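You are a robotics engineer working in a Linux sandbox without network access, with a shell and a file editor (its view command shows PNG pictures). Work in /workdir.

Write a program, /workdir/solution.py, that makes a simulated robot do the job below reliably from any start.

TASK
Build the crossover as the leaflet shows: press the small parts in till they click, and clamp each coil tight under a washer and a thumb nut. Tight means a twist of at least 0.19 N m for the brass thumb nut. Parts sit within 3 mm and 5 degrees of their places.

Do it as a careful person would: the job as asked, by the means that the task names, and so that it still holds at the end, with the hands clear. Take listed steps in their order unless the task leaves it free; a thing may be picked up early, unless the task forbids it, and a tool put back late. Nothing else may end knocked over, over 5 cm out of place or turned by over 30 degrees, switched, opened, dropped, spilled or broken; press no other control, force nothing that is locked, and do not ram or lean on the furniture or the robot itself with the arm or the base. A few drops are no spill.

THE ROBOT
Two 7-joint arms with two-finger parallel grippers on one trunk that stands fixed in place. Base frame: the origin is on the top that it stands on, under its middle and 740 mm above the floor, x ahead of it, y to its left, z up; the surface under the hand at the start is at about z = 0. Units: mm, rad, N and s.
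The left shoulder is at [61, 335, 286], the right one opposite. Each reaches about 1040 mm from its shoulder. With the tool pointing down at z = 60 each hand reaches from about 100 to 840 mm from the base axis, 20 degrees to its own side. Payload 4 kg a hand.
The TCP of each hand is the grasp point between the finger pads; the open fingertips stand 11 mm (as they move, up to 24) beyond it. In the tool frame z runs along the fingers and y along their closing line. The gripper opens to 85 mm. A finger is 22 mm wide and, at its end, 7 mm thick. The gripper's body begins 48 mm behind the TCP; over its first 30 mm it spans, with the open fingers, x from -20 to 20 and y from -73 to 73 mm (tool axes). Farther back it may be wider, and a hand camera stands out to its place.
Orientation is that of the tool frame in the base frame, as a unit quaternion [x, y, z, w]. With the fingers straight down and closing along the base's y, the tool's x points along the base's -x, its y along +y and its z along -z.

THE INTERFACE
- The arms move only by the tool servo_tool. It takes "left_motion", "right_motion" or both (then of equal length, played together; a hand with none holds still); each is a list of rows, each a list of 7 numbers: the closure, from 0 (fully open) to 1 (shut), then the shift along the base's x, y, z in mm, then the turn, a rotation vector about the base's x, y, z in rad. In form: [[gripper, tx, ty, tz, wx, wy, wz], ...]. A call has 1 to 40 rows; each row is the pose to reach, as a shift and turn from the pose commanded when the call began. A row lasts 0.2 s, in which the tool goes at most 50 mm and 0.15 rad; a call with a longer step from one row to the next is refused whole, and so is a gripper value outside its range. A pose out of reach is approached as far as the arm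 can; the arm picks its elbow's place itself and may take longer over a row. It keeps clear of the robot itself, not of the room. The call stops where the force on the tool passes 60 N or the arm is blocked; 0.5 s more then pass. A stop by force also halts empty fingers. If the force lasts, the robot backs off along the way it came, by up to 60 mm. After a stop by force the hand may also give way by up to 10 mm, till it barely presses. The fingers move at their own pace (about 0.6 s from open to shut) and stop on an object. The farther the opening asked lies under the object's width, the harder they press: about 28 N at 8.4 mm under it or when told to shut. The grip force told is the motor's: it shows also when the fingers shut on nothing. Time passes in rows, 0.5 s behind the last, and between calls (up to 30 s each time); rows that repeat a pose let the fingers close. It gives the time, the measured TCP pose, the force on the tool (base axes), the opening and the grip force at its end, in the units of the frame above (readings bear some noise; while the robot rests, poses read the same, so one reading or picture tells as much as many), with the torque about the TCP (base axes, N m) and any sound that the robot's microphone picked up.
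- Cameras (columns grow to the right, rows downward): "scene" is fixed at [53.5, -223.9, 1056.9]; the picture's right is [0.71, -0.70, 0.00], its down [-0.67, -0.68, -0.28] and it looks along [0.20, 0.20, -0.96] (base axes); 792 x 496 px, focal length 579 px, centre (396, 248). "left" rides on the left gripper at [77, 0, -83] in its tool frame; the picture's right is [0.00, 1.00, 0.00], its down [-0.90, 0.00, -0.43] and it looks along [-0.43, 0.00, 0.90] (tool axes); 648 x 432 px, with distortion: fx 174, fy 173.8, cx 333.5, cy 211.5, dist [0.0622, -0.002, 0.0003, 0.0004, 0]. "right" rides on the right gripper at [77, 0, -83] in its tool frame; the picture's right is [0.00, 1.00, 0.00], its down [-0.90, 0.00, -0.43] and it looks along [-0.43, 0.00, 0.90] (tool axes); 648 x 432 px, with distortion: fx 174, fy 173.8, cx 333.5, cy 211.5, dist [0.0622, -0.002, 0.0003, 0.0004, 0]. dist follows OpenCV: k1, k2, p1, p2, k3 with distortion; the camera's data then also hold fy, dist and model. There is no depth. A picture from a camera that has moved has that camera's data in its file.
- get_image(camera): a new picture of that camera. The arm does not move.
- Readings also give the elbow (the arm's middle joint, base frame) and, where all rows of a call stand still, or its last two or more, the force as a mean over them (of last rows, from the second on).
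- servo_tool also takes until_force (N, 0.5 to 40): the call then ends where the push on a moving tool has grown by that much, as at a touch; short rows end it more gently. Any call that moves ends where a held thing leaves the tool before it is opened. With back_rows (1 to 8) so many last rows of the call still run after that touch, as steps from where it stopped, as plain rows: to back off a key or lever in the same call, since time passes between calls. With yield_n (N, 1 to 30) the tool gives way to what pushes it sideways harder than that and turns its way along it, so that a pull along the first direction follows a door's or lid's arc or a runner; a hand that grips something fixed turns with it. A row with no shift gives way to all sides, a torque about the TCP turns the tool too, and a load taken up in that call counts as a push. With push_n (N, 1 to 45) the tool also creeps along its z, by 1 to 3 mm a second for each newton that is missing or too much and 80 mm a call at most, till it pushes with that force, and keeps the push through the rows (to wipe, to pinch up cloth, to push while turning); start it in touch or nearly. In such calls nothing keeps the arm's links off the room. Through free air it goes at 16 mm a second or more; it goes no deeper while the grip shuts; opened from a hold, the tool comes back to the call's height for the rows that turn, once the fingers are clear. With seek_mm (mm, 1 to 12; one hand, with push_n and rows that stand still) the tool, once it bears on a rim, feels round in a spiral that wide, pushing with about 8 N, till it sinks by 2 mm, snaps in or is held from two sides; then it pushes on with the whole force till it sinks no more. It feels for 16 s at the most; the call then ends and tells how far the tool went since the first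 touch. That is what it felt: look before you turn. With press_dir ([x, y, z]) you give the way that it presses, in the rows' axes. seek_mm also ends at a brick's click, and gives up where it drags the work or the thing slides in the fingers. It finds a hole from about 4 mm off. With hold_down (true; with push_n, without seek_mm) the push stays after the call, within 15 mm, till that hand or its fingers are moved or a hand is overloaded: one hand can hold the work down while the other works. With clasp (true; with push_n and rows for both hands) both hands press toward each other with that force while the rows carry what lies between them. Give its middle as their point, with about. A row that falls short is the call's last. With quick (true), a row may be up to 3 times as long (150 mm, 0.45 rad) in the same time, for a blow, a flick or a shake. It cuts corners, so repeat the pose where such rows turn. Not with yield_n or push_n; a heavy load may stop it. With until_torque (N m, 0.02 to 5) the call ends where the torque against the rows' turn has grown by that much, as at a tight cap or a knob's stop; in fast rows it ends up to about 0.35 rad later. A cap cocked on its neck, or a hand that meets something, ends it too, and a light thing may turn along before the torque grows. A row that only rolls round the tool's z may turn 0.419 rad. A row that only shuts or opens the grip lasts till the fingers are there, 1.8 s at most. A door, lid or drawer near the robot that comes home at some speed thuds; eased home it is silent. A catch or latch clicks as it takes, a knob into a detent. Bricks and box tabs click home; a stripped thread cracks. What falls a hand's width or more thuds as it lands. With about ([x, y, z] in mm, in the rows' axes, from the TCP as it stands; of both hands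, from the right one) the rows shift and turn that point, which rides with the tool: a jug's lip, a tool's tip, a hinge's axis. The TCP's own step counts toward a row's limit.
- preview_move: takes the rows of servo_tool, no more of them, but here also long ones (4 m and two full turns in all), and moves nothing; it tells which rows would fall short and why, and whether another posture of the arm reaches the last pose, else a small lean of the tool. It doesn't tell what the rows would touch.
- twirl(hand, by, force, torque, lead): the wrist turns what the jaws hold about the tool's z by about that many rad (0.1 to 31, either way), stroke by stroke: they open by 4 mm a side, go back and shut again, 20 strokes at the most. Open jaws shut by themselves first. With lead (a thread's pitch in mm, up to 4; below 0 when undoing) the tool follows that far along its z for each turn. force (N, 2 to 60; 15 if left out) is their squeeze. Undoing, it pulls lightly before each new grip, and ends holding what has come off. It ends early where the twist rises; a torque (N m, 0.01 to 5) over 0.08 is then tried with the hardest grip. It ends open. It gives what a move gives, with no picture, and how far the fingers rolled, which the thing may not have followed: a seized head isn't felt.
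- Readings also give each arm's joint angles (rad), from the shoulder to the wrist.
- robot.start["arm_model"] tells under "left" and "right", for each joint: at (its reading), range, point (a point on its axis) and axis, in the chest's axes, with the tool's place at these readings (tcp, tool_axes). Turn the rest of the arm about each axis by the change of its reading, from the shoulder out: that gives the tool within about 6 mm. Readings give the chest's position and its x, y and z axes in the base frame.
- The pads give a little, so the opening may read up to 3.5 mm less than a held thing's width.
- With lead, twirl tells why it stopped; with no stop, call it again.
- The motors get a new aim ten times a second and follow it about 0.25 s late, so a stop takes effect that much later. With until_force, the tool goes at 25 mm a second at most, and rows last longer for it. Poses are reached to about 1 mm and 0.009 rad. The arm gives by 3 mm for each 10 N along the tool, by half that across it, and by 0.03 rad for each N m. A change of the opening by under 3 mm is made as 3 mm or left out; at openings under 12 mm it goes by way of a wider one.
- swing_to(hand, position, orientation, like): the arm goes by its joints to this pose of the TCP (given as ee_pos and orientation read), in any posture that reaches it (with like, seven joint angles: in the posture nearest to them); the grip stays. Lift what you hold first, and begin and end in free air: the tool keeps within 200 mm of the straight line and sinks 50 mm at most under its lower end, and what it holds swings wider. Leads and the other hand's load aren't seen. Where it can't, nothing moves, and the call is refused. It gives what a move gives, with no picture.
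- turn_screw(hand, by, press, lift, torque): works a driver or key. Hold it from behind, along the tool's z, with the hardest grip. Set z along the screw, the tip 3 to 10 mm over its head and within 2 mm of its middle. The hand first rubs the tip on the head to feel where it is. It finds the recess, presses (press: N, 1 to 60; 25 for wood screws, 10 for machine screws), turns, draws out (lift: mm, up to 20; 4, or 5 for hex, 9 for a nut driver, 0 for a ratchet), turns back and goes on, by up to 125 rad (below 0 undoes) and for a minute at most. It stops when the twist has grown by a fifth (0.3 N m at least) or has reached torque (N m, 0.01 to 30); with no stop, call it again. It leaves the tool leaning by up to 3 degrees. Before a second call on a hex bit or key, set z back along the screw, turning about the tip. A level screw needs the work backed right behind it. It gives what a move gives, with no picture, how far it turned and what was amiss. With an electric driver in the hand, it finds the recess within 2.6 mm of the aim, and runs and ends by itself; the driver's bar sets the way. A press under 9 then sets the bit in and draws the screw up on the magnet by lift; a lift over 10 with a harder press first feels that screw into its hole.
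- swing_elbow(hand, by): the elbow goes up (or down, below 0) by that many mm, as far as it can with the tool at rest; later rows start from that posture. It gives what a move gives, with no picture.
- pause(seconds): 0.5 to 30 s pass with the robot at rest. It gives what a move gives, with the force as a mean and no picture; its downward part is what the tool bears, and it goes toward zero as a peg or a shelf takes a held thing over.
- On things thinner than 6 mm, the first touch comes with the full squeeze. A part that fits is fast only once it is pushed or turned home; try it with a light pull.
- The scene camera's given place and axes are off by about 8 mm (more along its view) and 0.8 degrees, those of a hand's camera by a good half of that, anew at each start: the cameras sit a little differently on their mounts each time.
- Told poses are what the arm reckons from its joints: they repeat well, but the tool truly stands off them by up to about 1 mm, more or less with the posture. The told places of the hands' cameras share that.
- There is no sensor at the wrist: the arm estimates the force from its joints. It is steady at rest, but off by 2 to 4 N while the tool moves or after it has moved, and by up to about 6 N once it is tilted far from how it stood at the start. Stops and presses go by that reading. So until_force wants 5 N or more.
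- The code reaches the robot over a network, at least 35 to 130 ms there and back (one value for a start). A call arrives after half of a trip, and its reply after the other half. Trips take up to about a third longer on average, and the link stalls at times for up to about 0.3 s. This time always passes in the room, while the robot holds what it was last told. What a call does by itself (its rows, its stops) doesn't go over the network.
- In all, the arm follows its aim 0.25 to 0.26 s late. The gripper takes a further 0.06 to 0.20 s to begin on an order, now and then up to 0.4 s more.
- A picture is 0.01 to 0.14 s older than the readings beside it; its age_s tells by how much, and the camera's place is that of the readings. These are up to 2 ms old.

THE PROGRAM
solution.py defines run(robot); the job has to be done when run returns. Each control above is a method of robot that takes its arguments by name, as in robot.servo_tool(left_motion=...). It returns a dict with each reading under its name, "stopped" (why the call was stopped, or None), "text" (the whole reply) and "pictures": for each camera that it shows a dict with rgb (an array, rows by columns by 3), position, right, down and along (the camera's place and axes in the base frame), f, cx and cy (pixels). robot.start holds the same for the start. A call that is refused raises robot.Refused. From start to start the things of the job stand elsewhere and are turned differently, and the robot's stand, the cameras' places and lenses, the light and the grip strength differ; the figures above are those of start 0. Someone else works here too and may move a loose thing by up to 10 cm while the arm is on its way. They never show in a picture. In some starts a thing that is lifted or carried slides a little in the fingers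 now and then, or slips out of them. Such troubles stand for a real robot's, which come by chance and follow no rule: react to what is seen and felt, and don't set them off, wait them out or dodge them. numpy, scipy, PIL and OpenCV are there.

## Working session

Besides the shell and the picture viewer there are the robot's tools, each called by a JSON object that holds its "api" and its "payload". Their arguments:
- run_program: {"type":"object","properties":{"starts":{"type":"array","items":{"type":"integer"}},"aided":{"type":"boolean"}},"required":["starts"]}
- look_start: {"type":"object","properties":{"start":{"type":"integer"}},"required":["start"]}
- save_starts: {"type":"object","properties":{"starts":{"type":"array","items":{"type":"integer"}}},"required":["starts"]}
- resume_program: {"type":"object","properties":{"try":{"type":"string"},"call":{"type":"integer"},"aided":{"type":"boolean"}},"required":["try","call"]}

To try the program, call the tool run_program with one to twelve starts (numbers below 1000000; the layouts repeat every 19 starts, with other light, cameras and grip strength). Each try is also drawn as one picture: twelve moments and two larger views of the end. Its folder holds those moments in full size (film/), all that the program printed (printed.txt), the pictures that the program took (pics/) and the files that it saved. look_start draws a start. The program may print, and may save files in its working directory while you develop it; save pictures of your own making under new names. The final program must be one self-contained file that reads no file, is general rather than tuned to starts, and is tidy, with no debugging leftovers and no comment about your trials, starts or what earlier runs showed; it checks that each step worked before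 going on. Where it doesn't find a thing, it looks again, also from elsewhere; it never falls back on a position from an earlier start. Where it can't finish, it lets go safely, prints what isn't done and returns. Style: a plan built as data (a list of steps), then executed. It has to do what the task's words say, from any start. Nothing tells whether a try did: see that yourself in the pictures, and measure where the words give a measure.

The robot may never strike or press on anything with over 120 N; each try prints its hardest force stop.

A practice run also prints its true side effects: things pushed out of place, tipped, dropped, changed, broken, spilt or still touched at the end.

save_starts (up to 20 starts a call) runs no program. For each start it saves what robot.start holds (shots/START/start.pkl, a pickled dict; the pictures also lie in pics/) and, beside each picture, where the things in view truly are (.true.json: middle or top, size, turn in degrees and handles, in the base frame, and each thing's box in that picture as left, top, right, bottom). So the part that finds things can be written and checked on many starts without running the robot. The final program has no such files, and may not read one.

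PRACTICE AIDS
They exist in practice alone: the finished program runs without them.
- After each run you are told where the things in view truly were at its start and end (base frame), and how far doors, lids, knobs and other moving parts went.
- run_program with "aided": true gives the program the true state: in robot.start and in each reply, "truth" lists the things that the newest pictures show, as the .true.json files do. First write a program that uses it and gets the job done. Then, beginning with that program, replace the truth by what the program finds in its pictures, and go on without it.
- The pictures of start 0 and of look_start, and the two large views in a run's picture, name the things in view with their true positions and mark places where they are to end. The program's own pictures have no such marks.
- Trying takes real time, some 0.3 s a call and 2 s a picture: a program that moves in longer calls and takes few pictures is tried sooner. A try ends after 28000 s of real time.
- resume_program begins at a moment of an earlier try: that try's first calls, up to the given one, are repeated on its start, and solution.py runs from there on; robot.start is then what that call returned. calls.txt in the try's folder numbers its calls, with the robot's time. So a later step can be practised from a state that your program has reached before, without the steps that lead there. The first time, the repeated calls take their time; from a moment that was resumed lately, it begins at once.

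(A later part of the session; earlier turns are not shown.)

```bash
cd /workdir; ls; wc -l src/*; cat build.sh
```

```text
ba.py
build.sh
cam0.py
cams4.pkl
core.py
dev.py
fake.py
fk.sh
lint.py
mkres.py
mont.py
p15.sh
pics
runs
scams.pkl
shots
solution.py
src
src_bak1
start0
t1.py
t10.py
t11.py
t12.py
t13.py
t14.py
t15.py
t16.py
t17.py
t18.py
t19.py
t2.py
t20.py
t21.py
t22.py
t23.py
t24.py
t25.py
t3.py
t4.py
t5.py
t6.py
t7.py
t8.py
t9.py
tr.py
v
x1.py
x2.py
x3.py
x4.py
x5.py
x6.py
x7.py
x8.py
xaid.py
xarm.py
xlib.py
xlog.py
xres.py
xspy.py
xstate.py
xtruth.py
   15 src/00_head.py
   63 src/10_job.py
  198 src/20_geom.py
  116 src/30_arm.py
  209 src/40_vision.py
  172 src/50_hand.py
   67 src/55_world.py
  327 src/57_parts.py
  278 src/60_plan.py
  371 src/70_build.py
 1816 total
#!/bin/bash
# build.sh [extra files...]: solution.py = the sources, then the extras
cd /workdir; cat src/[0-9]*.py > core.py; cat core.py "$@" > solution.py; python3 -c "import ast;ast.parse(open('solution.py').read())"
```

```bash
cd /workdir; cat src/00_head* src/10_job* src/20_geom* src/30_arm*
```

```text
"""Builds the loudspeaker crossover that the leaflet shows.

The hand cameras find the board, calibrate themselves on its print and find the loose parts.
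Every path is tried on a model of the arm and the bench before it is driven. Units: mm, rad, N.
"""
import functools
import itertools
from collections import Counter, namedtuple

import cv2
import numpy as np
from scipy.optimize import least_squares, linear_sum_assignment
from scipy.spatial.distance import cdist
from scipy.spatial.transform import Rotation

# ---------------------------------------------------------------- the job

# A part's own frame: x along it, z up as it sits on the board, the origin in its body's middle.
# grip is how far the fingertips stay above its underside; pitch is the spacing of its pins.
Kind = namedtuple("Kind", "name shape size colour grip pitch")
BLUE = Kind("blue capacitor", "tube", (30, 16, 16), "blue", 5, 0)
YELLOW = Kind("yellow capacitor", "tube", (38, 20, 20), "yellow", 7, 0)
RED = Kind("red capacitor", "tube", (46, 26, 26), "red", 9, 0)
FUSE = Kind("fuse", "tube", (38, 12, 12), "white", 3, 0)
RESISTOR = Kind("resistor", "block", (48, 13, 13), "white", 1.8, 36)
PLUG = Kind("terminal plug", "block", (27, 15, 18), "green", 1.8, 14)
LARGE_COIL = Kind("large coil", "disc", (54, 54, 26), "coil", 9, 0)
SMALL_COIL = Kind("small coil", "disc", (42, 42, 20), "coil", 6, 0)
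WASHER = Kind("washer", "disc", (28, 28, 8), "white", 1.8, 0)
NUT = Kind("thumb nut", "disc", (26, 26, 15), "brass", 4, 0)
PIN_LENGTH = 8
HOLE_RADIUS = 3.8
NUT_HUB = 6
FUSE_CAP = 8
THREAD_PITCH = 1.0
NUT_TORQUE = 0.3

# The leaflet's steps. A seat is the middle of the fitted part in the board's frame: x to the
# right as the print reads, y away from the reader, z above the bench.
Step = namedtuple("Step", "action kind fitting seat")
PLAN = [
    Step("clip_in", BLUE, "3.3 uF", (0, -29, 24)),
    Step("clip_in", YELLOW, "6.8 uF", (0, 12, 26)),
    Step("clip_in", RED, "15 uF", (0, 58, 29)),
    Step("plug_in", RESISTOR, "R1", (-80, -21, 27.5)),
    Step("plug_in", RESISTOR, "R2", (82, -12, 27.5)),
    Step("clip_in", FUSE, "2 A", (82, -58, 22)),
    Step("plug_in", PLUG, "IN", (-80, -64, 30)),
    Step("plug_in", PLUG, "OUT", (0, -67, 30)),
    Step("slide_on", LARGE_COIL, "left stud", (-80, 38, 25)),
    Step("slide_on", SMALL_COIL, "right stud", (82, 44, 22)),
    Step("slide_on", WASHER, "left stud", (-80, 38, 42)),
    Step("slide_on", WASHER, "right stud", (82, 44, 36)),
    Step("screw_on", NUT, "left stud", (-80, 38, 53.5)),
    Step("screw_on", NUT, "right stud", (82, 44, 47.5)),
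]

# The board's drawing, and the fixed things of its bench, in the board's frame.
BOARD_TOP = 12
BOARD_HALF = (124.3, 84.3)
PRINTED_RINGS = [(-79.3, 37.45, 28.3), (81.35, 43.5, 22.4)]
FITTING_TOPS = {"3.3 uF": 27, "6.8 uF": 28, "15 uF": 31, "2 A": 27, "R1": 21, "R2": 21, "IN": 21, "OUT": 21,
                "left stud": 53, "right stud": 47}
PLATE = (190, 350, -115, 115, 12)
BENCH_BOXES = [  # x from, x to, y from, y to, top
    (-125, 125, -85, 85, BOARD_TOP),
    (-140, -92, -100, -54, 9), (92, 140, -100, -54, 9),
    (-140, -92, 54, 100, 9), (92, 140, 54, 100, 9),
    PLATE,
    (434, 586, -140, 140, 12), (449, 600, -135, 135, 96),  # the next job's rack and its boards
    (575, 1500, 145, 400, 280), (620, 1500, -130, 145, 40),
    (-720, -540, -100, 400, 60), (-1500, -720, -100, 400, 280),  # the next bench's tray and tools
    (-3000, 3000, 350, 1000, 3000),  # the wall
]
WORK_AREA = (-520, 450, -420, 345)
LEAFLET_PROFILE = [(-96.5, 0), (38, 265), (66, 265), (96.5, 0)]
LEAFLET_HALF = 210

# ---------------------------------------------------------------- geometry

UP = np.array([0.0, 0.0, 1.0])
FINGERS_DOWN = np.diag([-1.0, 1.0, -1.0])


def spin(axis, angle):
    """The rotation matrix for a turn about a unit axis."""
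    return cv2.Rodrigues(np.multiply(axis, float(angle)))[0]


def frame(position, rotation=np.eye(3)):
    result = np.eye(4)
    result[:3, :3], result[:3, 3] = rotation, position
    return result


def level_frame(x, y, z, yaw):
    return frame((x, y, z), spin(UP, yaw))


def nudge(change):
    """A frame from a shift and a rotation vector."""
    return frame(change[:3], cv2.Rodrigues(np.array(change[3:6], float))[0])


def apply(transform, points):
    return np.asarray(points, float) @ transform[:3, :3].T + transform[:3, 3]


def inverse(transform):
    return np.linalg.inv(transform)


def turn_between(start, end):
    return cv2.Rodrigues(end @ start.T)[0].ravel()


def wrap(angle):
    return (angle + np.pi) % (2 * np.pi) - np.pi


def unit(vector):
    return vector / np.linalg.norm(vector, axis=-1, keepdims=True)


def ramp(values, zero, one):
    return np.clip((values - zero) / (one - zero), 0, 1)


def heading(vector):
    return np.arctan2(vector[1], vector[0])


def level(angle):
    return np.array([np.cos(angle), np.sin(angle), 0.0])


def tool_frame(pose):
    """A tool pose is [x, y, z, yaw, tilt, roll]; a positive tilt leans the hand to its camera's side."""
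    turn = spin(UP, pose[3]) @ spin((1, 0, 0), pose[5]) @ spin((0, -1, 0), pose[4])
    return frame(pose[:3], turn @ FINGERS_DOWN)


def tool_pose(transform):
    yaw, roll, pitch = Rotation.from_matrix(transform[:3, :3] @ FINGERS_DOWN).as_euler("ZXY")
    return np.r_[transform[:3, 3], yaw, -pitch, roll]


def at_height(pose, z):
    return np.r_[pose[:2], z, pose[3:]]


def raised(pose, by):
    return at_height(pose, pose[2] + by)


def backed(pose, by):
    return np.r_[pose[:3] - by * tool_frame(pose)[:3, 2], pose[3:]]


def facing_like(pose, other):
    """The same pose, with its yaw told within half a turn of the other's."""
    return np.r_[pose[:3], other[3] + wrap(pose[3] - other[3]), pose[4:]]


def between(waypoints, step=22.0, turn=0.13):
    """Closely spaced poses along the waypoints, without the first."""
    poses = []
    for start, end in zip(waypoints, waypoints[1:]):
        change = end - start
        count = np.ceil(max(np.linalg.norm(change[:3]) / step, np.linalg.norm(change[3:]) / turn, 1))
        poses += [start + change * f for f in np.arange(1, count + 1) / count]
    return poses


def grid(*axes):
    return np.array(list(itertools.product(*axes)), float)


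def ring(radius, z, count=32):
    angles = np.arange(count) * 2 * np.pi / count
    return np.c_[radius * np.cos(angles), radius * np.sin(angles), np.full(count, z)]


@functools.cache
def body_points(kind):
    """The corners of a part's body, in its own frame."""
    half = np.array(kind.size) / 2
    if kind.shape == "block":
        return grid(*[(-h, h) for h in half])
    if kind.shape == "disc":
        return np.vstack([ring(half[0], z, 48) for z in (-half[2], half[2])])
    return np.vstack([ring(half[1], x, 24) for x in (-half[0], half[0])])[:, ::-1]


@functools.cache
def symmetries(kind):
    """The turns after which a part is the same again."""
    if kind.shape == "disc":
        flips = (0,) if kind == NUT else (0, 2)
        turns = grid(flips, np.arange(16) / 4)
    else:
        turns = grid(range(4) if kind.shape == "tube" else [0], (0, 2))
    return [frame((0, 0, 0), spin(UP, b) @ spin((1, 0, 0), a)) for a, b in turns * np.pi / 2]


def pin_points(kind, out=PIN_LENGTH):
    return grid((-kind.pitch / 2, kind.pitch / 2), [0], [-kind.size[2] / 2 - out])


def outer_points(kind):
    return np.vstack([body_points(kind), pin_points(kind)]) if kind.pitch else body_points(kind)


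# A solid is convex: rows [normal, offset], each at most the distance to it.

def solid_round(points, normals):
    normals = unit(np.asarray(normals, float))
    return np.c_[normals, -(np.asarray(points) @ normals.T).max(axis=0)]


def moved_solid(solid, transform):
    return solid @ inverse(transform)


ALL_ROUND = np.array([n for n in grid(*[(-1, 0, 1)] * 3) if n.any()])


def box_solid(x0, x1, y0, y1, top, bottom=-50):
    return solid_round(grid((x0, x1), (y0, y1), (bottom, top)), ALL_ROUND)


def column_solid(x, y, radius, top):
    points = np.vstack([ring(radius, z) for z in (-50, top)]) + (x, y, 0)
    return solid_round(points, np.vstack([ring(1, 0, 16), ring(1, 1, 8), [UP]]))


class Obstacles:
    """Solids, and the balls of the other arm. A ball is a row [x, y, z, radius]."""
    FAR = 60.0

    def __init__(self, solids, balls=None):
        self.planes, self.balls = np.vstack(solids), balls
        self.counts = np.array([len(solid) for solid in solids])
        self.starts = np.cumsum(self.counts) - self.counts

    def clearance(self, balls):
        """The smallest gap to these balls, up to FAR."""
        middles, radii, normals = balls[:, :3], balls[:, 3:], self.planes[:, :3]
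        low, high = (middles - radii).min(axis=0), (middles + radii).max(axis=0)
        bounds = (normals @ (high + low) - np.abs(normals) @ (high - low)) / 2 + self.planes[:, 3]
        near = np.maximum.reduceat(bounds, self.starts) < self.FAR
        gap = self.FAR
        if near.any():
            planes, counts = self.planes[np.repeat(near, self.counts)], self.counts[near]
            sides = middles @ planes[:, :3].T + planes[:, 3]
            gap = min(gap, (np.maximum.reduceat(sides, np.cumsum(counts) - counts, axis=1) - radii).min())
        if self.balls is not None:
            gap = min(gap, (cdist(middles, self.balls[:, :3]) - radii - self.balls[:, 3]).min())
        return gap

    def in_sight(self, eye, points):
        """For each point, whether no solid stands between it and the eye."""
        start, end = self.planes @ np.r_[eye, 1], points @ self.planes[:, :3].T + self.planes[:, 3]
        share = start / (start - end + 1e-9)
        enters = np.maximum.reduceat(np.where(start > 0, np.where(end < 0, share, 2), 0), self.starts, axis=1)
        leaves = np.minimum.reduceat(np.where((start <= 0) & (end > 0), share, 1), self.starts, axis=1)
        return (enters >= leaves).all(axis=1)


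def with_radius(points, radius):
    return np.c_[points, np.full(len(points), radius)]


def moved_balls(balls, transform):
    return np.c_[apply(transform, balls[:, :3]), balls[:, 3]]

# ---------------------------------------------------------------- the robot's model

FULL_OPENING = 85.0
FINGER_HALF = 11.0
CAMERA_MOUNT = frame((77, 0, -83), spin((0, -1, 0), 0.445) @ spin(UP, np.pi / 2))
ROBOT_SOLIDS = [column_solid(0, 0, 49, 70), box_solid(-130, 70, -29, 29, 93, 68), column_solid(-25, 0, 22, 1200),
                column_solid(60, 330, 48, 340), column_solid(60, -330, 48, 340)]


def fingertip(opening):
    """How far the fingertips stand beyond the TCP; they swing on a 57 mm link."""
    return np.sqrt(57.1 ** 2 - (opening / 2 - 4.9) ** 2) - 32.8


@functools.cache
def hand_balls(opening):
    """Balls that cover the fingers, the gripper, its camera and the wrist, in the tool frame."""
    tip, half = fingertip(opening), opening / 2
    knuckle, elbow = np.array([0, half + 21, tip - 48]), np.array([0, 50 + 0.25 * half, -64 - 0.5 * half])
    links = np.linspace(knuckle, elbow, 4)
    finger = np.vstack([
        with_radius(grid(np.linspace(-11, 11, 6), (half, half + 7), (tip, tip - 7)), 0),
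        with_radius(grid((-6, 0, 6), [half + 6], (tip - 15, tip - 23, tip - 31)), 6),
        with_radius(grid((-10, 10), [half + 8], [tip - 45]), 10),
        with_radius(np.vstack([links + (x, 0, 0) for x in (-5, 5)]), 11)])
    return np.vstack([
        finger, finger * (1, -1, 1, 1),
        with_radius(grid([0], (-25, 0, 25), [-70]), 23),
        with_radius(grid([0], [0], [-122]), 43),
        with_radius(grid([0], [0], (-160, -200, -240, -280, -310)), 49),
        with_radius(grid([-48], (-12, 12), (-87, -111)), 12),
        with_radius(grid((72, 88), (-11, 11), [-95]), 17),
        with_radius(grid([58], (-26, 0, 26), [-152]), 24)])


class Chain:
    """One arm's joints."""
    UPPER_ARM, FOREARM, WRIST = 421, 314, 309

    def __init__(self, start, hand):
        model = start["arm_model"][hand]
        chest = frame(start["chest position"], np.array(start["chest axes"]).T)
        self.zero = np.array(model["at"])
        self.low, self.high = np.array(model["range"]).T
        self.points = np.c_[apply(chest, model["point"]), np.ones(7)]
        self.axes = unit(np.array(model["axis"]) @ chest[:3, :3].T)
        self.twists = np.zeros((7, 4, 4))
        self.twists[:, :3, :3] = np.cross(np.eye(3), self.axes[:, None])
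        self.twists[:, :3, 3] = np.cross(self.points[:, :3], self.axes)
        self.tool = chest @ frame(model["tcp"], np.array(model["tool_axes"]).T)
        self.shoulder = np.r_[self.points[0, :2], self.points[1, 2]]

    def forward(self, angles):
        """The tool frame, the joints' places and the joints' axes."""
        turns = (angles - self.zero)[:, None, None]
        links = np.eye(4) + np.sin(turns) * self.twists + (1 - np.cos(turns)) * (self.twists @ self.twists)
        links = np.array(list(itertools.accumulate(links, np.matmul)))
        places = (links @ self.points[..., None])[:, :3, 0]
        return links[-1] @ self.tool, places, (links[:, :3, :3] @ self.axes[..., None])[..., 0]

    def allows(self, angles):
        """Whether the joints keep off their limits, and the elbow and the wrist aren't straight."""
        inside = (angles > self.low + 0.06) & (angles < self.high - 0.06)
        return inside.all() and angles[3] > 0.35 and abs(angles[5]) > 0.12

    def reach(self, angles, target):
        """The angles for a nearby tool frame, with the least joint motion; None if there are none."""
        for _ in range(8):
            tool, places, axes = self.forward(angles)
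            miss = np.concatenate([(target[:3, 3] - tool[:3, 3]) / 300, turn_between(tool[:3, :3], target[:3, :3])])
            if np.abs(miss).max() < 0.004:
                return angles if self.allows(angles) else None
            jacobian = np.hstack([np.cross(axes, tool[:3, 3] - places) / 300, axes])
            change = jacobian @ np.linalg.solve(jacobian.T @ jacobian + 1e-5 * np.eye(6), miss)
            if np.abs(change).max() > 0.5:
                return None
            angles = angles + change
        return None

    def rough_postures(self, pose):
        """Nearly the angles for a pose with the elbow on top, the wrist either way round."""
        tool = tool_frame(pose)
        way = tool[:3, 3] - self.WRIST * tool[:3, 2] - self.shoulder
        span, upper, fore = np.linalg.norm(way), self.UPPER_ARM, self.FOREARM
        if not 262 < span < 722:
            return []
        lean = np.arccos(way[2] / span) - np.arccos((upper ** 2 + span ** 2 - fore ** 2) / (2 * upper * span))
        bend = np.arccos((span ** 2 - upper ** 2 - fore ** 2) / (2 * upper * fore))
        arm = [heading(way) * self.axes[0, 2], lean, 0, bend]
        straight, _, axes = self.forward(np.r_[arm, 0, 0, 0])
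        basis = np.array([np.cross(axes[5], axes[4]), axes[5], axes[4]])
        turn = basis @ tool[:3, :3] @ straight[:3, :3].T @ basis.T
        twist, roll = heading(turn[:, 2]), np.arctan2(turn[2, 1], -turn[2, 0]) * np.sign(axes[4] @ axes[6])
        flex = np.arccos(np.clip(turn[2, 2], -1, 1))
        return [np.r_[arm, wrap(twist + flip), flex * np.cos(flip), wrap(roll + flip)] for flip in (0, np.pi)]

    def postures(self, pose):
        found = [self.reach(angles, tool_frame(pose)) for angles in self.rough_postures(pose)
                 if self.allows(angles) and abs(angles[4]) < 2.3]
        return [angles for angles in found if angles is not None]

    def upright(self, like, radius, height):
        """The posture with the fingers down at this radius and height, its first and last joints as given."""
        angles = self.rough_postures(np.r_[self.shoulder[:2] + (radius, 0), height, 0, 0, 0])[0]
        return np.r_[like[0], angles[1:6], like[6]]

    def link_balls(self, places):
        """Balls along the upper arm's outer half and the forearm."""
        shares = np.linspace(0, 1, 5)[:, None]
        return with_radius(np.vstack([places[a] + shares * (places[b] - places[a]) for a, b in ((2, 3), (3, 5))]), 62)

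    def balls(self, angles):
        """Balls that cover the arm and its hand."""
        tool, places, _ = self.forward(angles)
        hand = [[0, 0, -20, 65], [0, 0, -70, 78], [50, 0, -110, 65], *hand_balls(0)[hand_balls(0)[:, 3] > 40]]
        return np.vstack([self.link_balls(places), moved_balls(np.array(hand), tool)])
```

```bash
cd /workdir; cat src/40_vision* src/50_hand* src/55_world*
```

```text
# ---------------------------------------------------------------- pictures

# Chroma is log(blue / green) + i log(red / green), less the bench's. Hues: direction from grey, reach, least strength.
GREY = 0.15 - 0.11j
HUES = {"blue": (-0.75, 0.4, 0.15), "green": (-2.3, 0.14, 0.25), "yellow": (3.0, 0.2, 0.27),
        "brass": (2.92, 0.24, 0.22), "orange": (2.38, 0.17, 0.35), "red": (1.66, 0.25, 0.2)}


class View:
    """A hand camera's picture, with the tool frame at which it was taken."""

    def __init__(self, picture, tcp, opening, mount, bench):
        self.rgb = picture["rgb"].astype(np.float32)
        told = Rotation.from_matrix(np.array([picture[k] for k in ("right", "down", "along")]).T)
        self.tool = frame(tcp, told.as_matrix() @ CAMERA_MOUNT[:3, :3].T)
        self.opening, self.mount, self.bench = opening, mount, bench
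        self.focal = np.array([picture["f"], picture.get("fy", picture["f"])])
        self.centre = np.array([picture["cx"], picture["cy"]]) - 0.5
        self.dist = np.array(picture.get("dist", np.zeros(5)), float)

    @property
    def eye(self):
        return (self.tool @ self.mount)[:3, 3]

    def project(self, points):
        local = apply(inverse(self.tool @ self.mount), points)
        depth = np.maximum(local[..., 2], 1e-3)
        x, y = local[..., 0] / depth, local[..., 1] / depth
        k1, k2, p1, p2, k3 = self.dist
        r2 = np.minimum(x * x + y * y, 10)
        gain = 1 + r2 * (k1 + r2 * (k2 + r2 * k3))
        bent = [x * gain + 2 * p1 * x * y + p2 * (r2 + 2 * x * x),
                y * gain + 2 * p2 * x * y + p1 * (r2 + 2 * y * y)]
        return np.clip(np.stack(bent, axis=-1) * self.focal + self.centre, -5000, 5000)

    def sample(self, pixels, image=None):
        """The picture's values at a two-dimensional array of pixels."""
        image = self.rgb if image is None else image
        return cv2.remap(image, pixels.astype(np.float32), None, cv2.INTER_LINEAR)

    def colours(self):
        """How much each pixel has of each colour, from 0 to 1; the bench's tan serves as the white balance."""
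        logs = np.log(self.rgb + 3)
        light = logs.mean(axis=2)
        logs = cv2.GaussianBlur(logs, (0, 0), 0.6) - np.log(self.bench + 3, dtype=np.float32)
        chroma = logs[..., 2] - logs[..., 1] + 1j * (logs[..., 0] - logs[..., 1])
        strength, hue = np.abs(chroma - GREY), np.angle(chroma - GREY)
        maps = {name: ramp(strength, least, least + 0.15) * ramp(np.abs(wrap(hue - middle)), reach + 0.12, reach)
                for name, (middle, reach, least) in HUES.items()}
        lighter = light - cv2.medianBlur((light * 40).astype(np.uint8), 61) / np.float32(40)
        maps["plain"] = ramp(np.abs(chroma), 0.06, 0.12) * ramp(strength, 0.25, 0.16)
        maps["white"] = maps["plain"] * ramp(lighter, 0.05, 0.25)
        maps["coil"] = np.maximum(maps["orange"], maps["plain"] - maps["white"])
        for name, reach in (("blue", 9), ("yellow", 9), ("red", 9), ("brass", 25)):
            near = cv2.dilate(cv2.blur(maps[name], (3, 3)), np.ones((reach, reach), np.uint8))
            maps[name] = np.maximum(maps[name], np.minimum(near, maps["white"]))  # glare and lettering
        return maps

    def open_mask(self):
        """1 where the hand itself doesn't block the view."""
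        mask = np.ones(self.rgb.shape[:2], np.uint8)
        mask[:3] = mask[-3:] = mask[:, :3] = mask[:, -3:] = 0
        tip, half = fingertip(self.opening), self.opening / 2
        pieces = [grid((-22, 22), (-75, 75), (-48, -80))]
        for side in (-1, 1):
            pad = grid((-12, 12), (half - 0.7, half + 8), (tip + 1, tip - 38))
            knuckle = grid((-14, 14), (half + 2, half + 29), (tip - 35, tip - 52))
            links = np.vstack([knuckle, grid((-21, 21), (5, 75), [-60])])
            pieces += [piece * (1, side, 1) for piece in (pad, np.vstack([pad[::2] + (0, 3, 0), knuckle]), links)]
        for piece in pieces:
            hull = cv2.convexHull(self.project(apply(self.tool, piece)).round().astype(np.int32))
            cv2.fillConvexPoly(mask, hull, 0)
        return mask


def plan_points(origin, x_range, y_range, z, step):
    """A level grid of points in a frame, rows along y."""
    x, y = np.meshgrid(np.arange(*x_range, step), np.arange(*y_range, step))
    return apply(origin, np.dstack([x, y, np.full(x.shape, z)]))


def peak(values):
    """The index of the highest value of each row, between samples too."""
    rows = np.arange(len(values))
    index = np.clip(values.argmax(axis=1), 1, values.shape[1] - 2)
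    before, top, after = (values[rows, index + k] for k in (-1, 0, 1))
    return index + np.clip(0.5 * (after - before) / np.maximum(2 * top - before - after, 1e-6), -1, 1)


def find_board(views):
    """The rough frame of the green board, its front toward the robot; None if it isn't seen."""
    step = 4
    points = plan_points(np.eye(4), (-100, 900), (-600, 600), BOARD_TOP, step)
    green = np.zeros(points.shape[:2], np.float32)
    for view in views:
        red, middle, blue = np.moveaxis(view.rgb, 2, 0)
        score = np.clip(((middle - np.maximum(red, blue)) / (middle + 20) - 0.04) / 0.1, 0, 1)
        green = np.maximum(green, view.sample(view.project(points), score))
    patch = plan_points(np.eye(4), (-180, 181), (-180, 181), 0, step)
    best = (0.45, None)
    for yaw in np.radians(np.arange(0, 180, 1.5)):
        outside = (np.abs(patch @ spin(UP, yaw))[..., :2] - BOARD_HALF).max(axis=2)
        inner, rim = outside < 0, (outside >= 0) & (outside < 24)
        score = cv2.filter2D(green, -1, (inner / inner.sum() - rim / rim.sum()).astype(np.float32))
        if score.max() > best[0]:
            middle = points.reshape(-1, 3)[score.argmax()]
            away = middle @ level(yaw + np.pi / 2) > 0
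            best = (score.max(), level_frame(*middle[:2], 0, yaw if away else yaw + np.pi))
    return best[1]


def board_lines():
    """Points on the board's white rings and pale rim, with their normals and weights."""
    circle = ring(1, 0, 60)
    points = [circle * radius + (x, y, BOARD_TOP) for x, y, radius in PRINTED_RINGS]
    normals = [circle, circle]
    along = np.linspace(-0.97, 0.97, 30)[:, None]
    for normal in ring(1, 0, 4):
        points.append((normal + along * np.cross(UP, normal)) * (*BOARD_HALF, 0) + BOARD_TOP * UP)
        normals.append(np.tile(normal, (len(along), 1)))
    return np.vstack(points), np.vstack(normals), np.repeat([1.0, 0.5], 120)


def bright_lines(view):
    grey = view.rgb.min(axis=2)
    return cv2.morphologyEx(grey, cv2.MORPH_TOPHAT, np.ones((7, 7), np.uint8)) * view.open_mask


def match_lines(view, board):
    """The board's frame in this view alone, by trying shifts and turns round the given one."""
    points = board_lines()[0]
    response = cv2.GaussianBlur(np.minimum(bright_lines(view), 60), (0, 0), 1.2)
    for span, step in ((20, 2.5), (3, 1)):
        shifts = grid(*[np.arange(-span, span + 0.1, step)] * 3)
        tries = []
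        for yaw in np.arange(-span, span + 0.1, 2 * step) / 300:
            turned = board @ level_frame(0, 0, 0, yaw)
            score = view.sample(view.project(apply(turned, points) + shifts[:, None]), response).mean(axis=1)
            tries.append((score.max(), frame(shifts[score.argmax()]) @ turned))
        board = max(tries, key=lambda t: t[0])[1]
    return board


def measure_lines(view, board, reach):
    """Where the board's lines lie in the picture: their indices, pixels and pixel normals."""
    points, normals, _ = board_lines()
    pixels = view.project(apply(board, points))
    along = view.project(apply(board, points + 0.2 * np.cross(UP, normals))) - pixels
    along /= np.linalg.norm(along, axis=1, keepdims=True) + 1e-9
    across = along[:, ::-1] * (1, -1)
    offsets = np.arange(-reach - 3, reach + 3.1, 0.25)
    line = pixels[:, None] + across[:, None] * offsets[:, None]
    grey = view.rgb.min(axis=2)
    profile = sum(view.sample(line + k * along[:, None], grey) for k in (-1, 0, 1)) / 3
    profile = cv2.GaussianBlur(profile, (13, 1), 2.0)
    before, middle, after = profile[:, :-24], profile[:, 12:-12], profile[:, 24:]
    index = peak(middle - (before + after) / 2)
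    height = (middle - np.maximum(before, after))[np.arange(len(index)), index.round().astype(int)]
    found = pixels + across * (index * 0.25 - reach)[:, None]
    good = (height > 14) & (np.abs(index * 0.25 - reach) < reach - 0.2)
    good &= view.sample(line, view.open_mask).all(axis=1)
    return np.flatnonzero(good), found[good], across[good]


def line_misses(view, board, lines):
    points, _, weights = board_lines()
    index, pixels, across = lines
    return ((view.project(apply(board, points[index])) - pixels) * across).sum(axis=1) * weights[index]


def board_in_view(view, board):
    """The board's frame as this view has it, which takes out what the arm misjudges in this posture."""
    spread, x = np.array([1, 1, 1, 0.007, 0.007, 0.007]), np.zeros(6)
    for reach in (3.5, 2):
        lines = measure_lines(view, board @ nudge(x), reach)
        if len(lines[0]) < 25:
            return board
        for loss in ("soft_l1", "cauchy"):
            x = least_squares(lambda x: np.r_[line_misses(view, board @ nudge(x), lines), x / spread], x,
                              loss=loss, f_scale=0.5, x_scale=spread).x
    return board @ nudge(x)


def calibrate(views, board):
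    """Fits a camera's mount and the board's frame to its views; None if they don't agree."""
    seen = [match_lines(view, board) for view in views]
    spread = np.array([6, 6, 8, 0.01, 0.01, 0.01, 50, 50, 0.7, 0.2])

    def unpack(x):
        for view in views:
            view.mount = CAMERA_MOUNT @ nudge(x[:6])
        return board @ level_frame(*x[6:])

    def misses(x):
        fitted = unpack(x)
        return np.concatenate([line_misses(view, fitted, found) for view, found in zip(views, lines)])

    x = np.zeros(10)
    for reach in (3, 2.5, 2):
        lines = [measure_lines(view, guess, reach) for view, guess in zip(views, seen)]
        if sum(len(index) for index, _, _ in lines) < 40 * len(views):
            return None
        for loss in ("soft_l1", "cauchy"):
            x = least_squares(lambda x: np.r_[misses(x), x / spread], x, loss=loss, f_scale=0.5, x_scale=spread).x
        seen = [unpack(x)] * len(views)
    return (views[0].mount, seen[0]) if np.median(np.abs(misses(x))) < 0.45 else None

# ---------------------------------------------------------------- driving a hand

HOVER = 36
SWING_STAGE = np.array([1.2, 1.2, 1.2, 1.2, 1.6, 1.2, 3.2])


class Trouble(Exception):
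    """Something didn't work this time; the step may be tried again."""


class Refusal(Trouble):
    """The robot refused a call, and nothing moved."""


class Hand:
    """One arm with its gripper and camera. The rig holds the newest readings."""

    def __init__(self, rig, name):
        self.rig, self.name = rig, name
        self.side = 1 if name == "left" else -1
        self.chain = Chain(rig.readings, name)
        self.aim_opening(self.opening)
        self.aim = self.tool  # the frame from which the next rows count
        self.mount = CAMERA_MOUNT
        self.bench = None    # the bench's colour as its camera sees it
        self.board = None    # the board's frame as this arm reckons it
        self.part = None     # what it holds
        self.held = None     # that part's frame in the tool frame
        self.berth = None    # its posture while the other hand works

    def reading(self, what):
        return self.rig.readings[f"{self.name}_{what}"]

    @property
    def tool(self):
        return frame(self.reading("ee_pos"), Rotation.from_quat(self.reading("orientation")).as_matrix())

    @property
    def pose(self):
        return tool_pose(self.tool)

    @property
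    def angles(self):
        return np.array(self.reading("joint angles"))

    @property
    def opening(self):
        return self.reading("grip_width")

    @property
    def other(self):
        return next(hand for hand in self.rig.hands if hand is not self)

    @property
    def parked(self):
        return self.berth is not None and np.linalg.norm(self.tool - self.chain.forward(self.berth)[0]) < 15

    def give_up_part(self):
        """Notes that the held part stays where it now is, and gives it."""
        part, self.part = self.part, None
        part.place = self.tool @ self.held
        return part

    def look(self):
        picture = self.rig.robot.get_image(camera=self.name)["pictures"][self.name]
        return View(picture, self.tool[:3, 3], self.opening, self.mount, self.bench)

    def call(self, control, target=None, **arguments):
        """Calls a control that moves this hand; rows count from its target, or from where it stopped."""
        reply = self.rig.call(control, **arguments)
        self.aim = self.tool if reply["stopped"] or target is None else target
        if self.part and self.opening < min(self.part.kind.size) - 4:
            part = self.give_up_part()
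            part.place[2, 3], part.doubted = 0, True
            raise Trouble(f"the {part.kind.name} slipped out of the fingers")
        return reply

    def servo(self, poses, **options):
        targets = [tool_frame(pose) for pose in poses]
        rows = [[self.closure, *(target[:3, 3] - self.aim[:3, 3]).tolist(),
                 *turn_between(self.aim[:3, :3], target[:3, :3]).tolist()] for target in targets]
        return self.call("servo_tool", targets[-1], **{f"{self.name}_motion": rows}, **options)

    def rows_to(self, pose, step):
        start = tool_pose(self.aim)
        poses = between([start, facing_like(pose, start)], step)
        return [poses[first:first + 20] for first in range(0, len(poses), 20)]

    def check(self, reply):
        if reply["stopped"]:
            raise Trouble(f"the {self.name} hand stopped: {reply['stopped']}")

    def go(self, pose, step=22.0):
        """Goes straight to a pose through free air."""
        for _ in range(3):
            for poses in self.rows_to(pose, step):
                self.check(self.servo(poses))
            if np.linalg.norm(self.pose[:3] - pose[:3]) < 1.3:
                return
            self.aim = self.tool
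        if np.linalg.norm(self.pose[:3] - pose[:3]) > 4:
            raise Trouble(f"the {self.name} hand fell short")

    def swing(self, angles, tool=None):
        """Goes by the joints to a posture, in stages that keep it on the straight line between the angles."""
        count = 1 + int(np.abs((angles - self.angles) / SWING_STAGE).max())
        stages = np.linspace(self.angles, angles, 1 + count)[1:]
        targets = [self.chain.forward(stage)[0] for stage in stages]
        targets[-1] = targets[-1] if tool is None else tool
        for stage, target in zip(stages, targets):
            try:
                reply = self.call("swing_to", target, hand=self.name, position=target[:3, 3].tolist(),
                                  orientation=Rotation.from_matrix(target[:3, :3]).as_quat().tolist(),
                                  like=stage.tolist())
            except Refusal:
                for step in np.linspace(self.angles, stage, 7)[1:-1]:
                    self.go(tool_pose(self.chain.forward(step)[0]))
                self.go(tool_pose(target))
            else:
                self.check(reply)

    def drive(self, route, opening=None):
        """Follows a route; an empty hand may take another opening once it has risen."""
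        if route.rise[2] > self.pose[2] + 1:
            self.go(route.rise)
        if opening is not None:
            self.set_opening(opening)
        for angles in route.postures[:-1]:
            self.swing(angles)
        self.swing(route.postures[-1], tool_frame(route.above))
        if route.goal[2] < route.above[2] - 1:
            self.go(route.goal)

    def feel_to(self, pose, force=10, step=4.0):
        """Goes to a nearby pose but stops at a touch; tells whether it touched."""
        return any(self.servo(poses, until_force=force)["stopped"] for poses in self.rows_to(pose, step))

    def aim_opening(self, opening):
        """Sets the opening that the next rows ask for."""
        self.closure = float(np.clip(1 - opening / FULL_OPENING, 0, 1))

    def set_opening(self, opening):
        self.aim_opening(opening)
        self.servo([tool_pose(self.aim)])

    def grips(self, width):
        """Shuts the fingers, and tells whether they stopped on something of this width."""
        self.set_opening(0)
        return -3.6 < self.opening - width < 1.6

    def rise(self, by=HOVER):
        self.go(raised(self.pose, by), 12.0)


class Rig:
    def __init__(self, robot):
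        self.robot, self.readings = robot, robot.start
        self.sounds = []
        self.hands = [Hand(self, name) for name in ("left", "right")]

    def call(self, control, **arguments):
        try:
            self.readings = getattr(self.robot, control)(**arguments)
        except self.robot.Refused as refusal:
            raise Refusal(f"{control} was refused: {refusal}") from None
        self.sounds.append(str(self.readings.get("heard", "")))
        return self.readings

    def heard(self, *words):
        """Whether such a sound came since the sounds were last cleared."""
        return any(word in sound for word in words for sound in self.sounds)

# ---------------------------------------------------------------- the bench and its parts

PART_NORMALS = np.vstack([ALL_ROUND, spin(UP, np.pi / 8).dot(ring(1, 0, 8).T).T])


class Part:
    def __init__(self, kind, place):
        self.kind, self.place = kind, place
        self.fitting = None   # where it is fitted, once it is
        self.doubted = False  # whether the last look at its place didn't show it

    @property
    def middle(self):
        return self.place[:3, 3]

    def solid(self):
        return moved_solid(solid_round(outer_points(self.kind), PART_NORMALS), self.place)


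def part_balls(kind):
    points = outer_points(kind)
    points = points if kind.shape == "block" else points[::3]
    return np.vstack([with_radius(points, 0), with_radius(points * (0, 1, 1), 0), [0, 0, 0, min(kind.size) / 2]])


def leaflet_points(leaflet, half=LEAFLET_HALF):
    return apply(leaflet, [(x, y, z) for x in (-half, half) for y, z in LEAFLET_PROFILE])


def fitting_solid(step):
    (x, y, _), top = step.seat, FITTING_TOPS[step.fitting]
    if step.kind.shape == "disc":
        return column_solid(x, y, 3.5, top)
    length, width = np.array(step.kind.size[:2]) / 2 + (4 if step.kind.shape == "tube" else 0)
    return box_solid(x - length, x + length, y - width, y + width, top)


class World:
    """What is known of the bench. Till the leaflet is measured, it gets all the room it may take."""

    def __init__(self, board):
        self.board, self.parts = board, []
        self.leaflet, self.leaflet_half = board @ frame((0, 195, 0)), LEAFLET_HALF + 100
        self.fixed = ROBOT_SOLIDS + [moved_solid(box_solid(*box), board) for box in BENCH_BOXES]
        self.fittings = {step.fitting: moved_solid(fitting_solid(step), board) for step in PLAN}

    def loose(self, kind=None):
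        return [part for part in self.parts if part.fitting is None and kind in (None, part.kind)]

    def missing(self):
        return Counter(step.kind for step in PLAN) - Counter(part.kind for part in self.parts)

    def furniture(self):
        face = (0, LEAFLET_PROFILE[0][1] - LEAFLET_PROFILE[1][1], LEAFLET_PROFILE[1][0] - LEAFLET_PROFILE[0][0])
        normals = np.vstack([ALL_ROUND, grid((-200, 0, 200), [0], [0]) + face]) @ self.leaflet[:3, :3].T
        return self.fixed + [solid_round(leaflet_points(self.leaflet, self.leaflet_half), normals)]

    def solids(self, without=None, fitting=""):
        """Everything but the bench top; a part, or a fitting with what is on it, may be left out."""
        return (self.furniture() + [solid for name, solid in self.fittings.items() if name != fitting]
                + [part.solid() for part in self.parts if part is not without and part.fitting != fitting])

    def support(self, points):
        """The height of the bench, or of the board or plate on it, under each point."""
        x, y, _ = np.moveaxis(apply(inverse(self.board), points), -1, 0)
        return np.max([top * ((x0 < x) & (x < x1) & (y0 < y) & (y < y1)) for x0, x1, y0, y1, top in BENCH_BOXES[:7]],
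                      axis=0)
```

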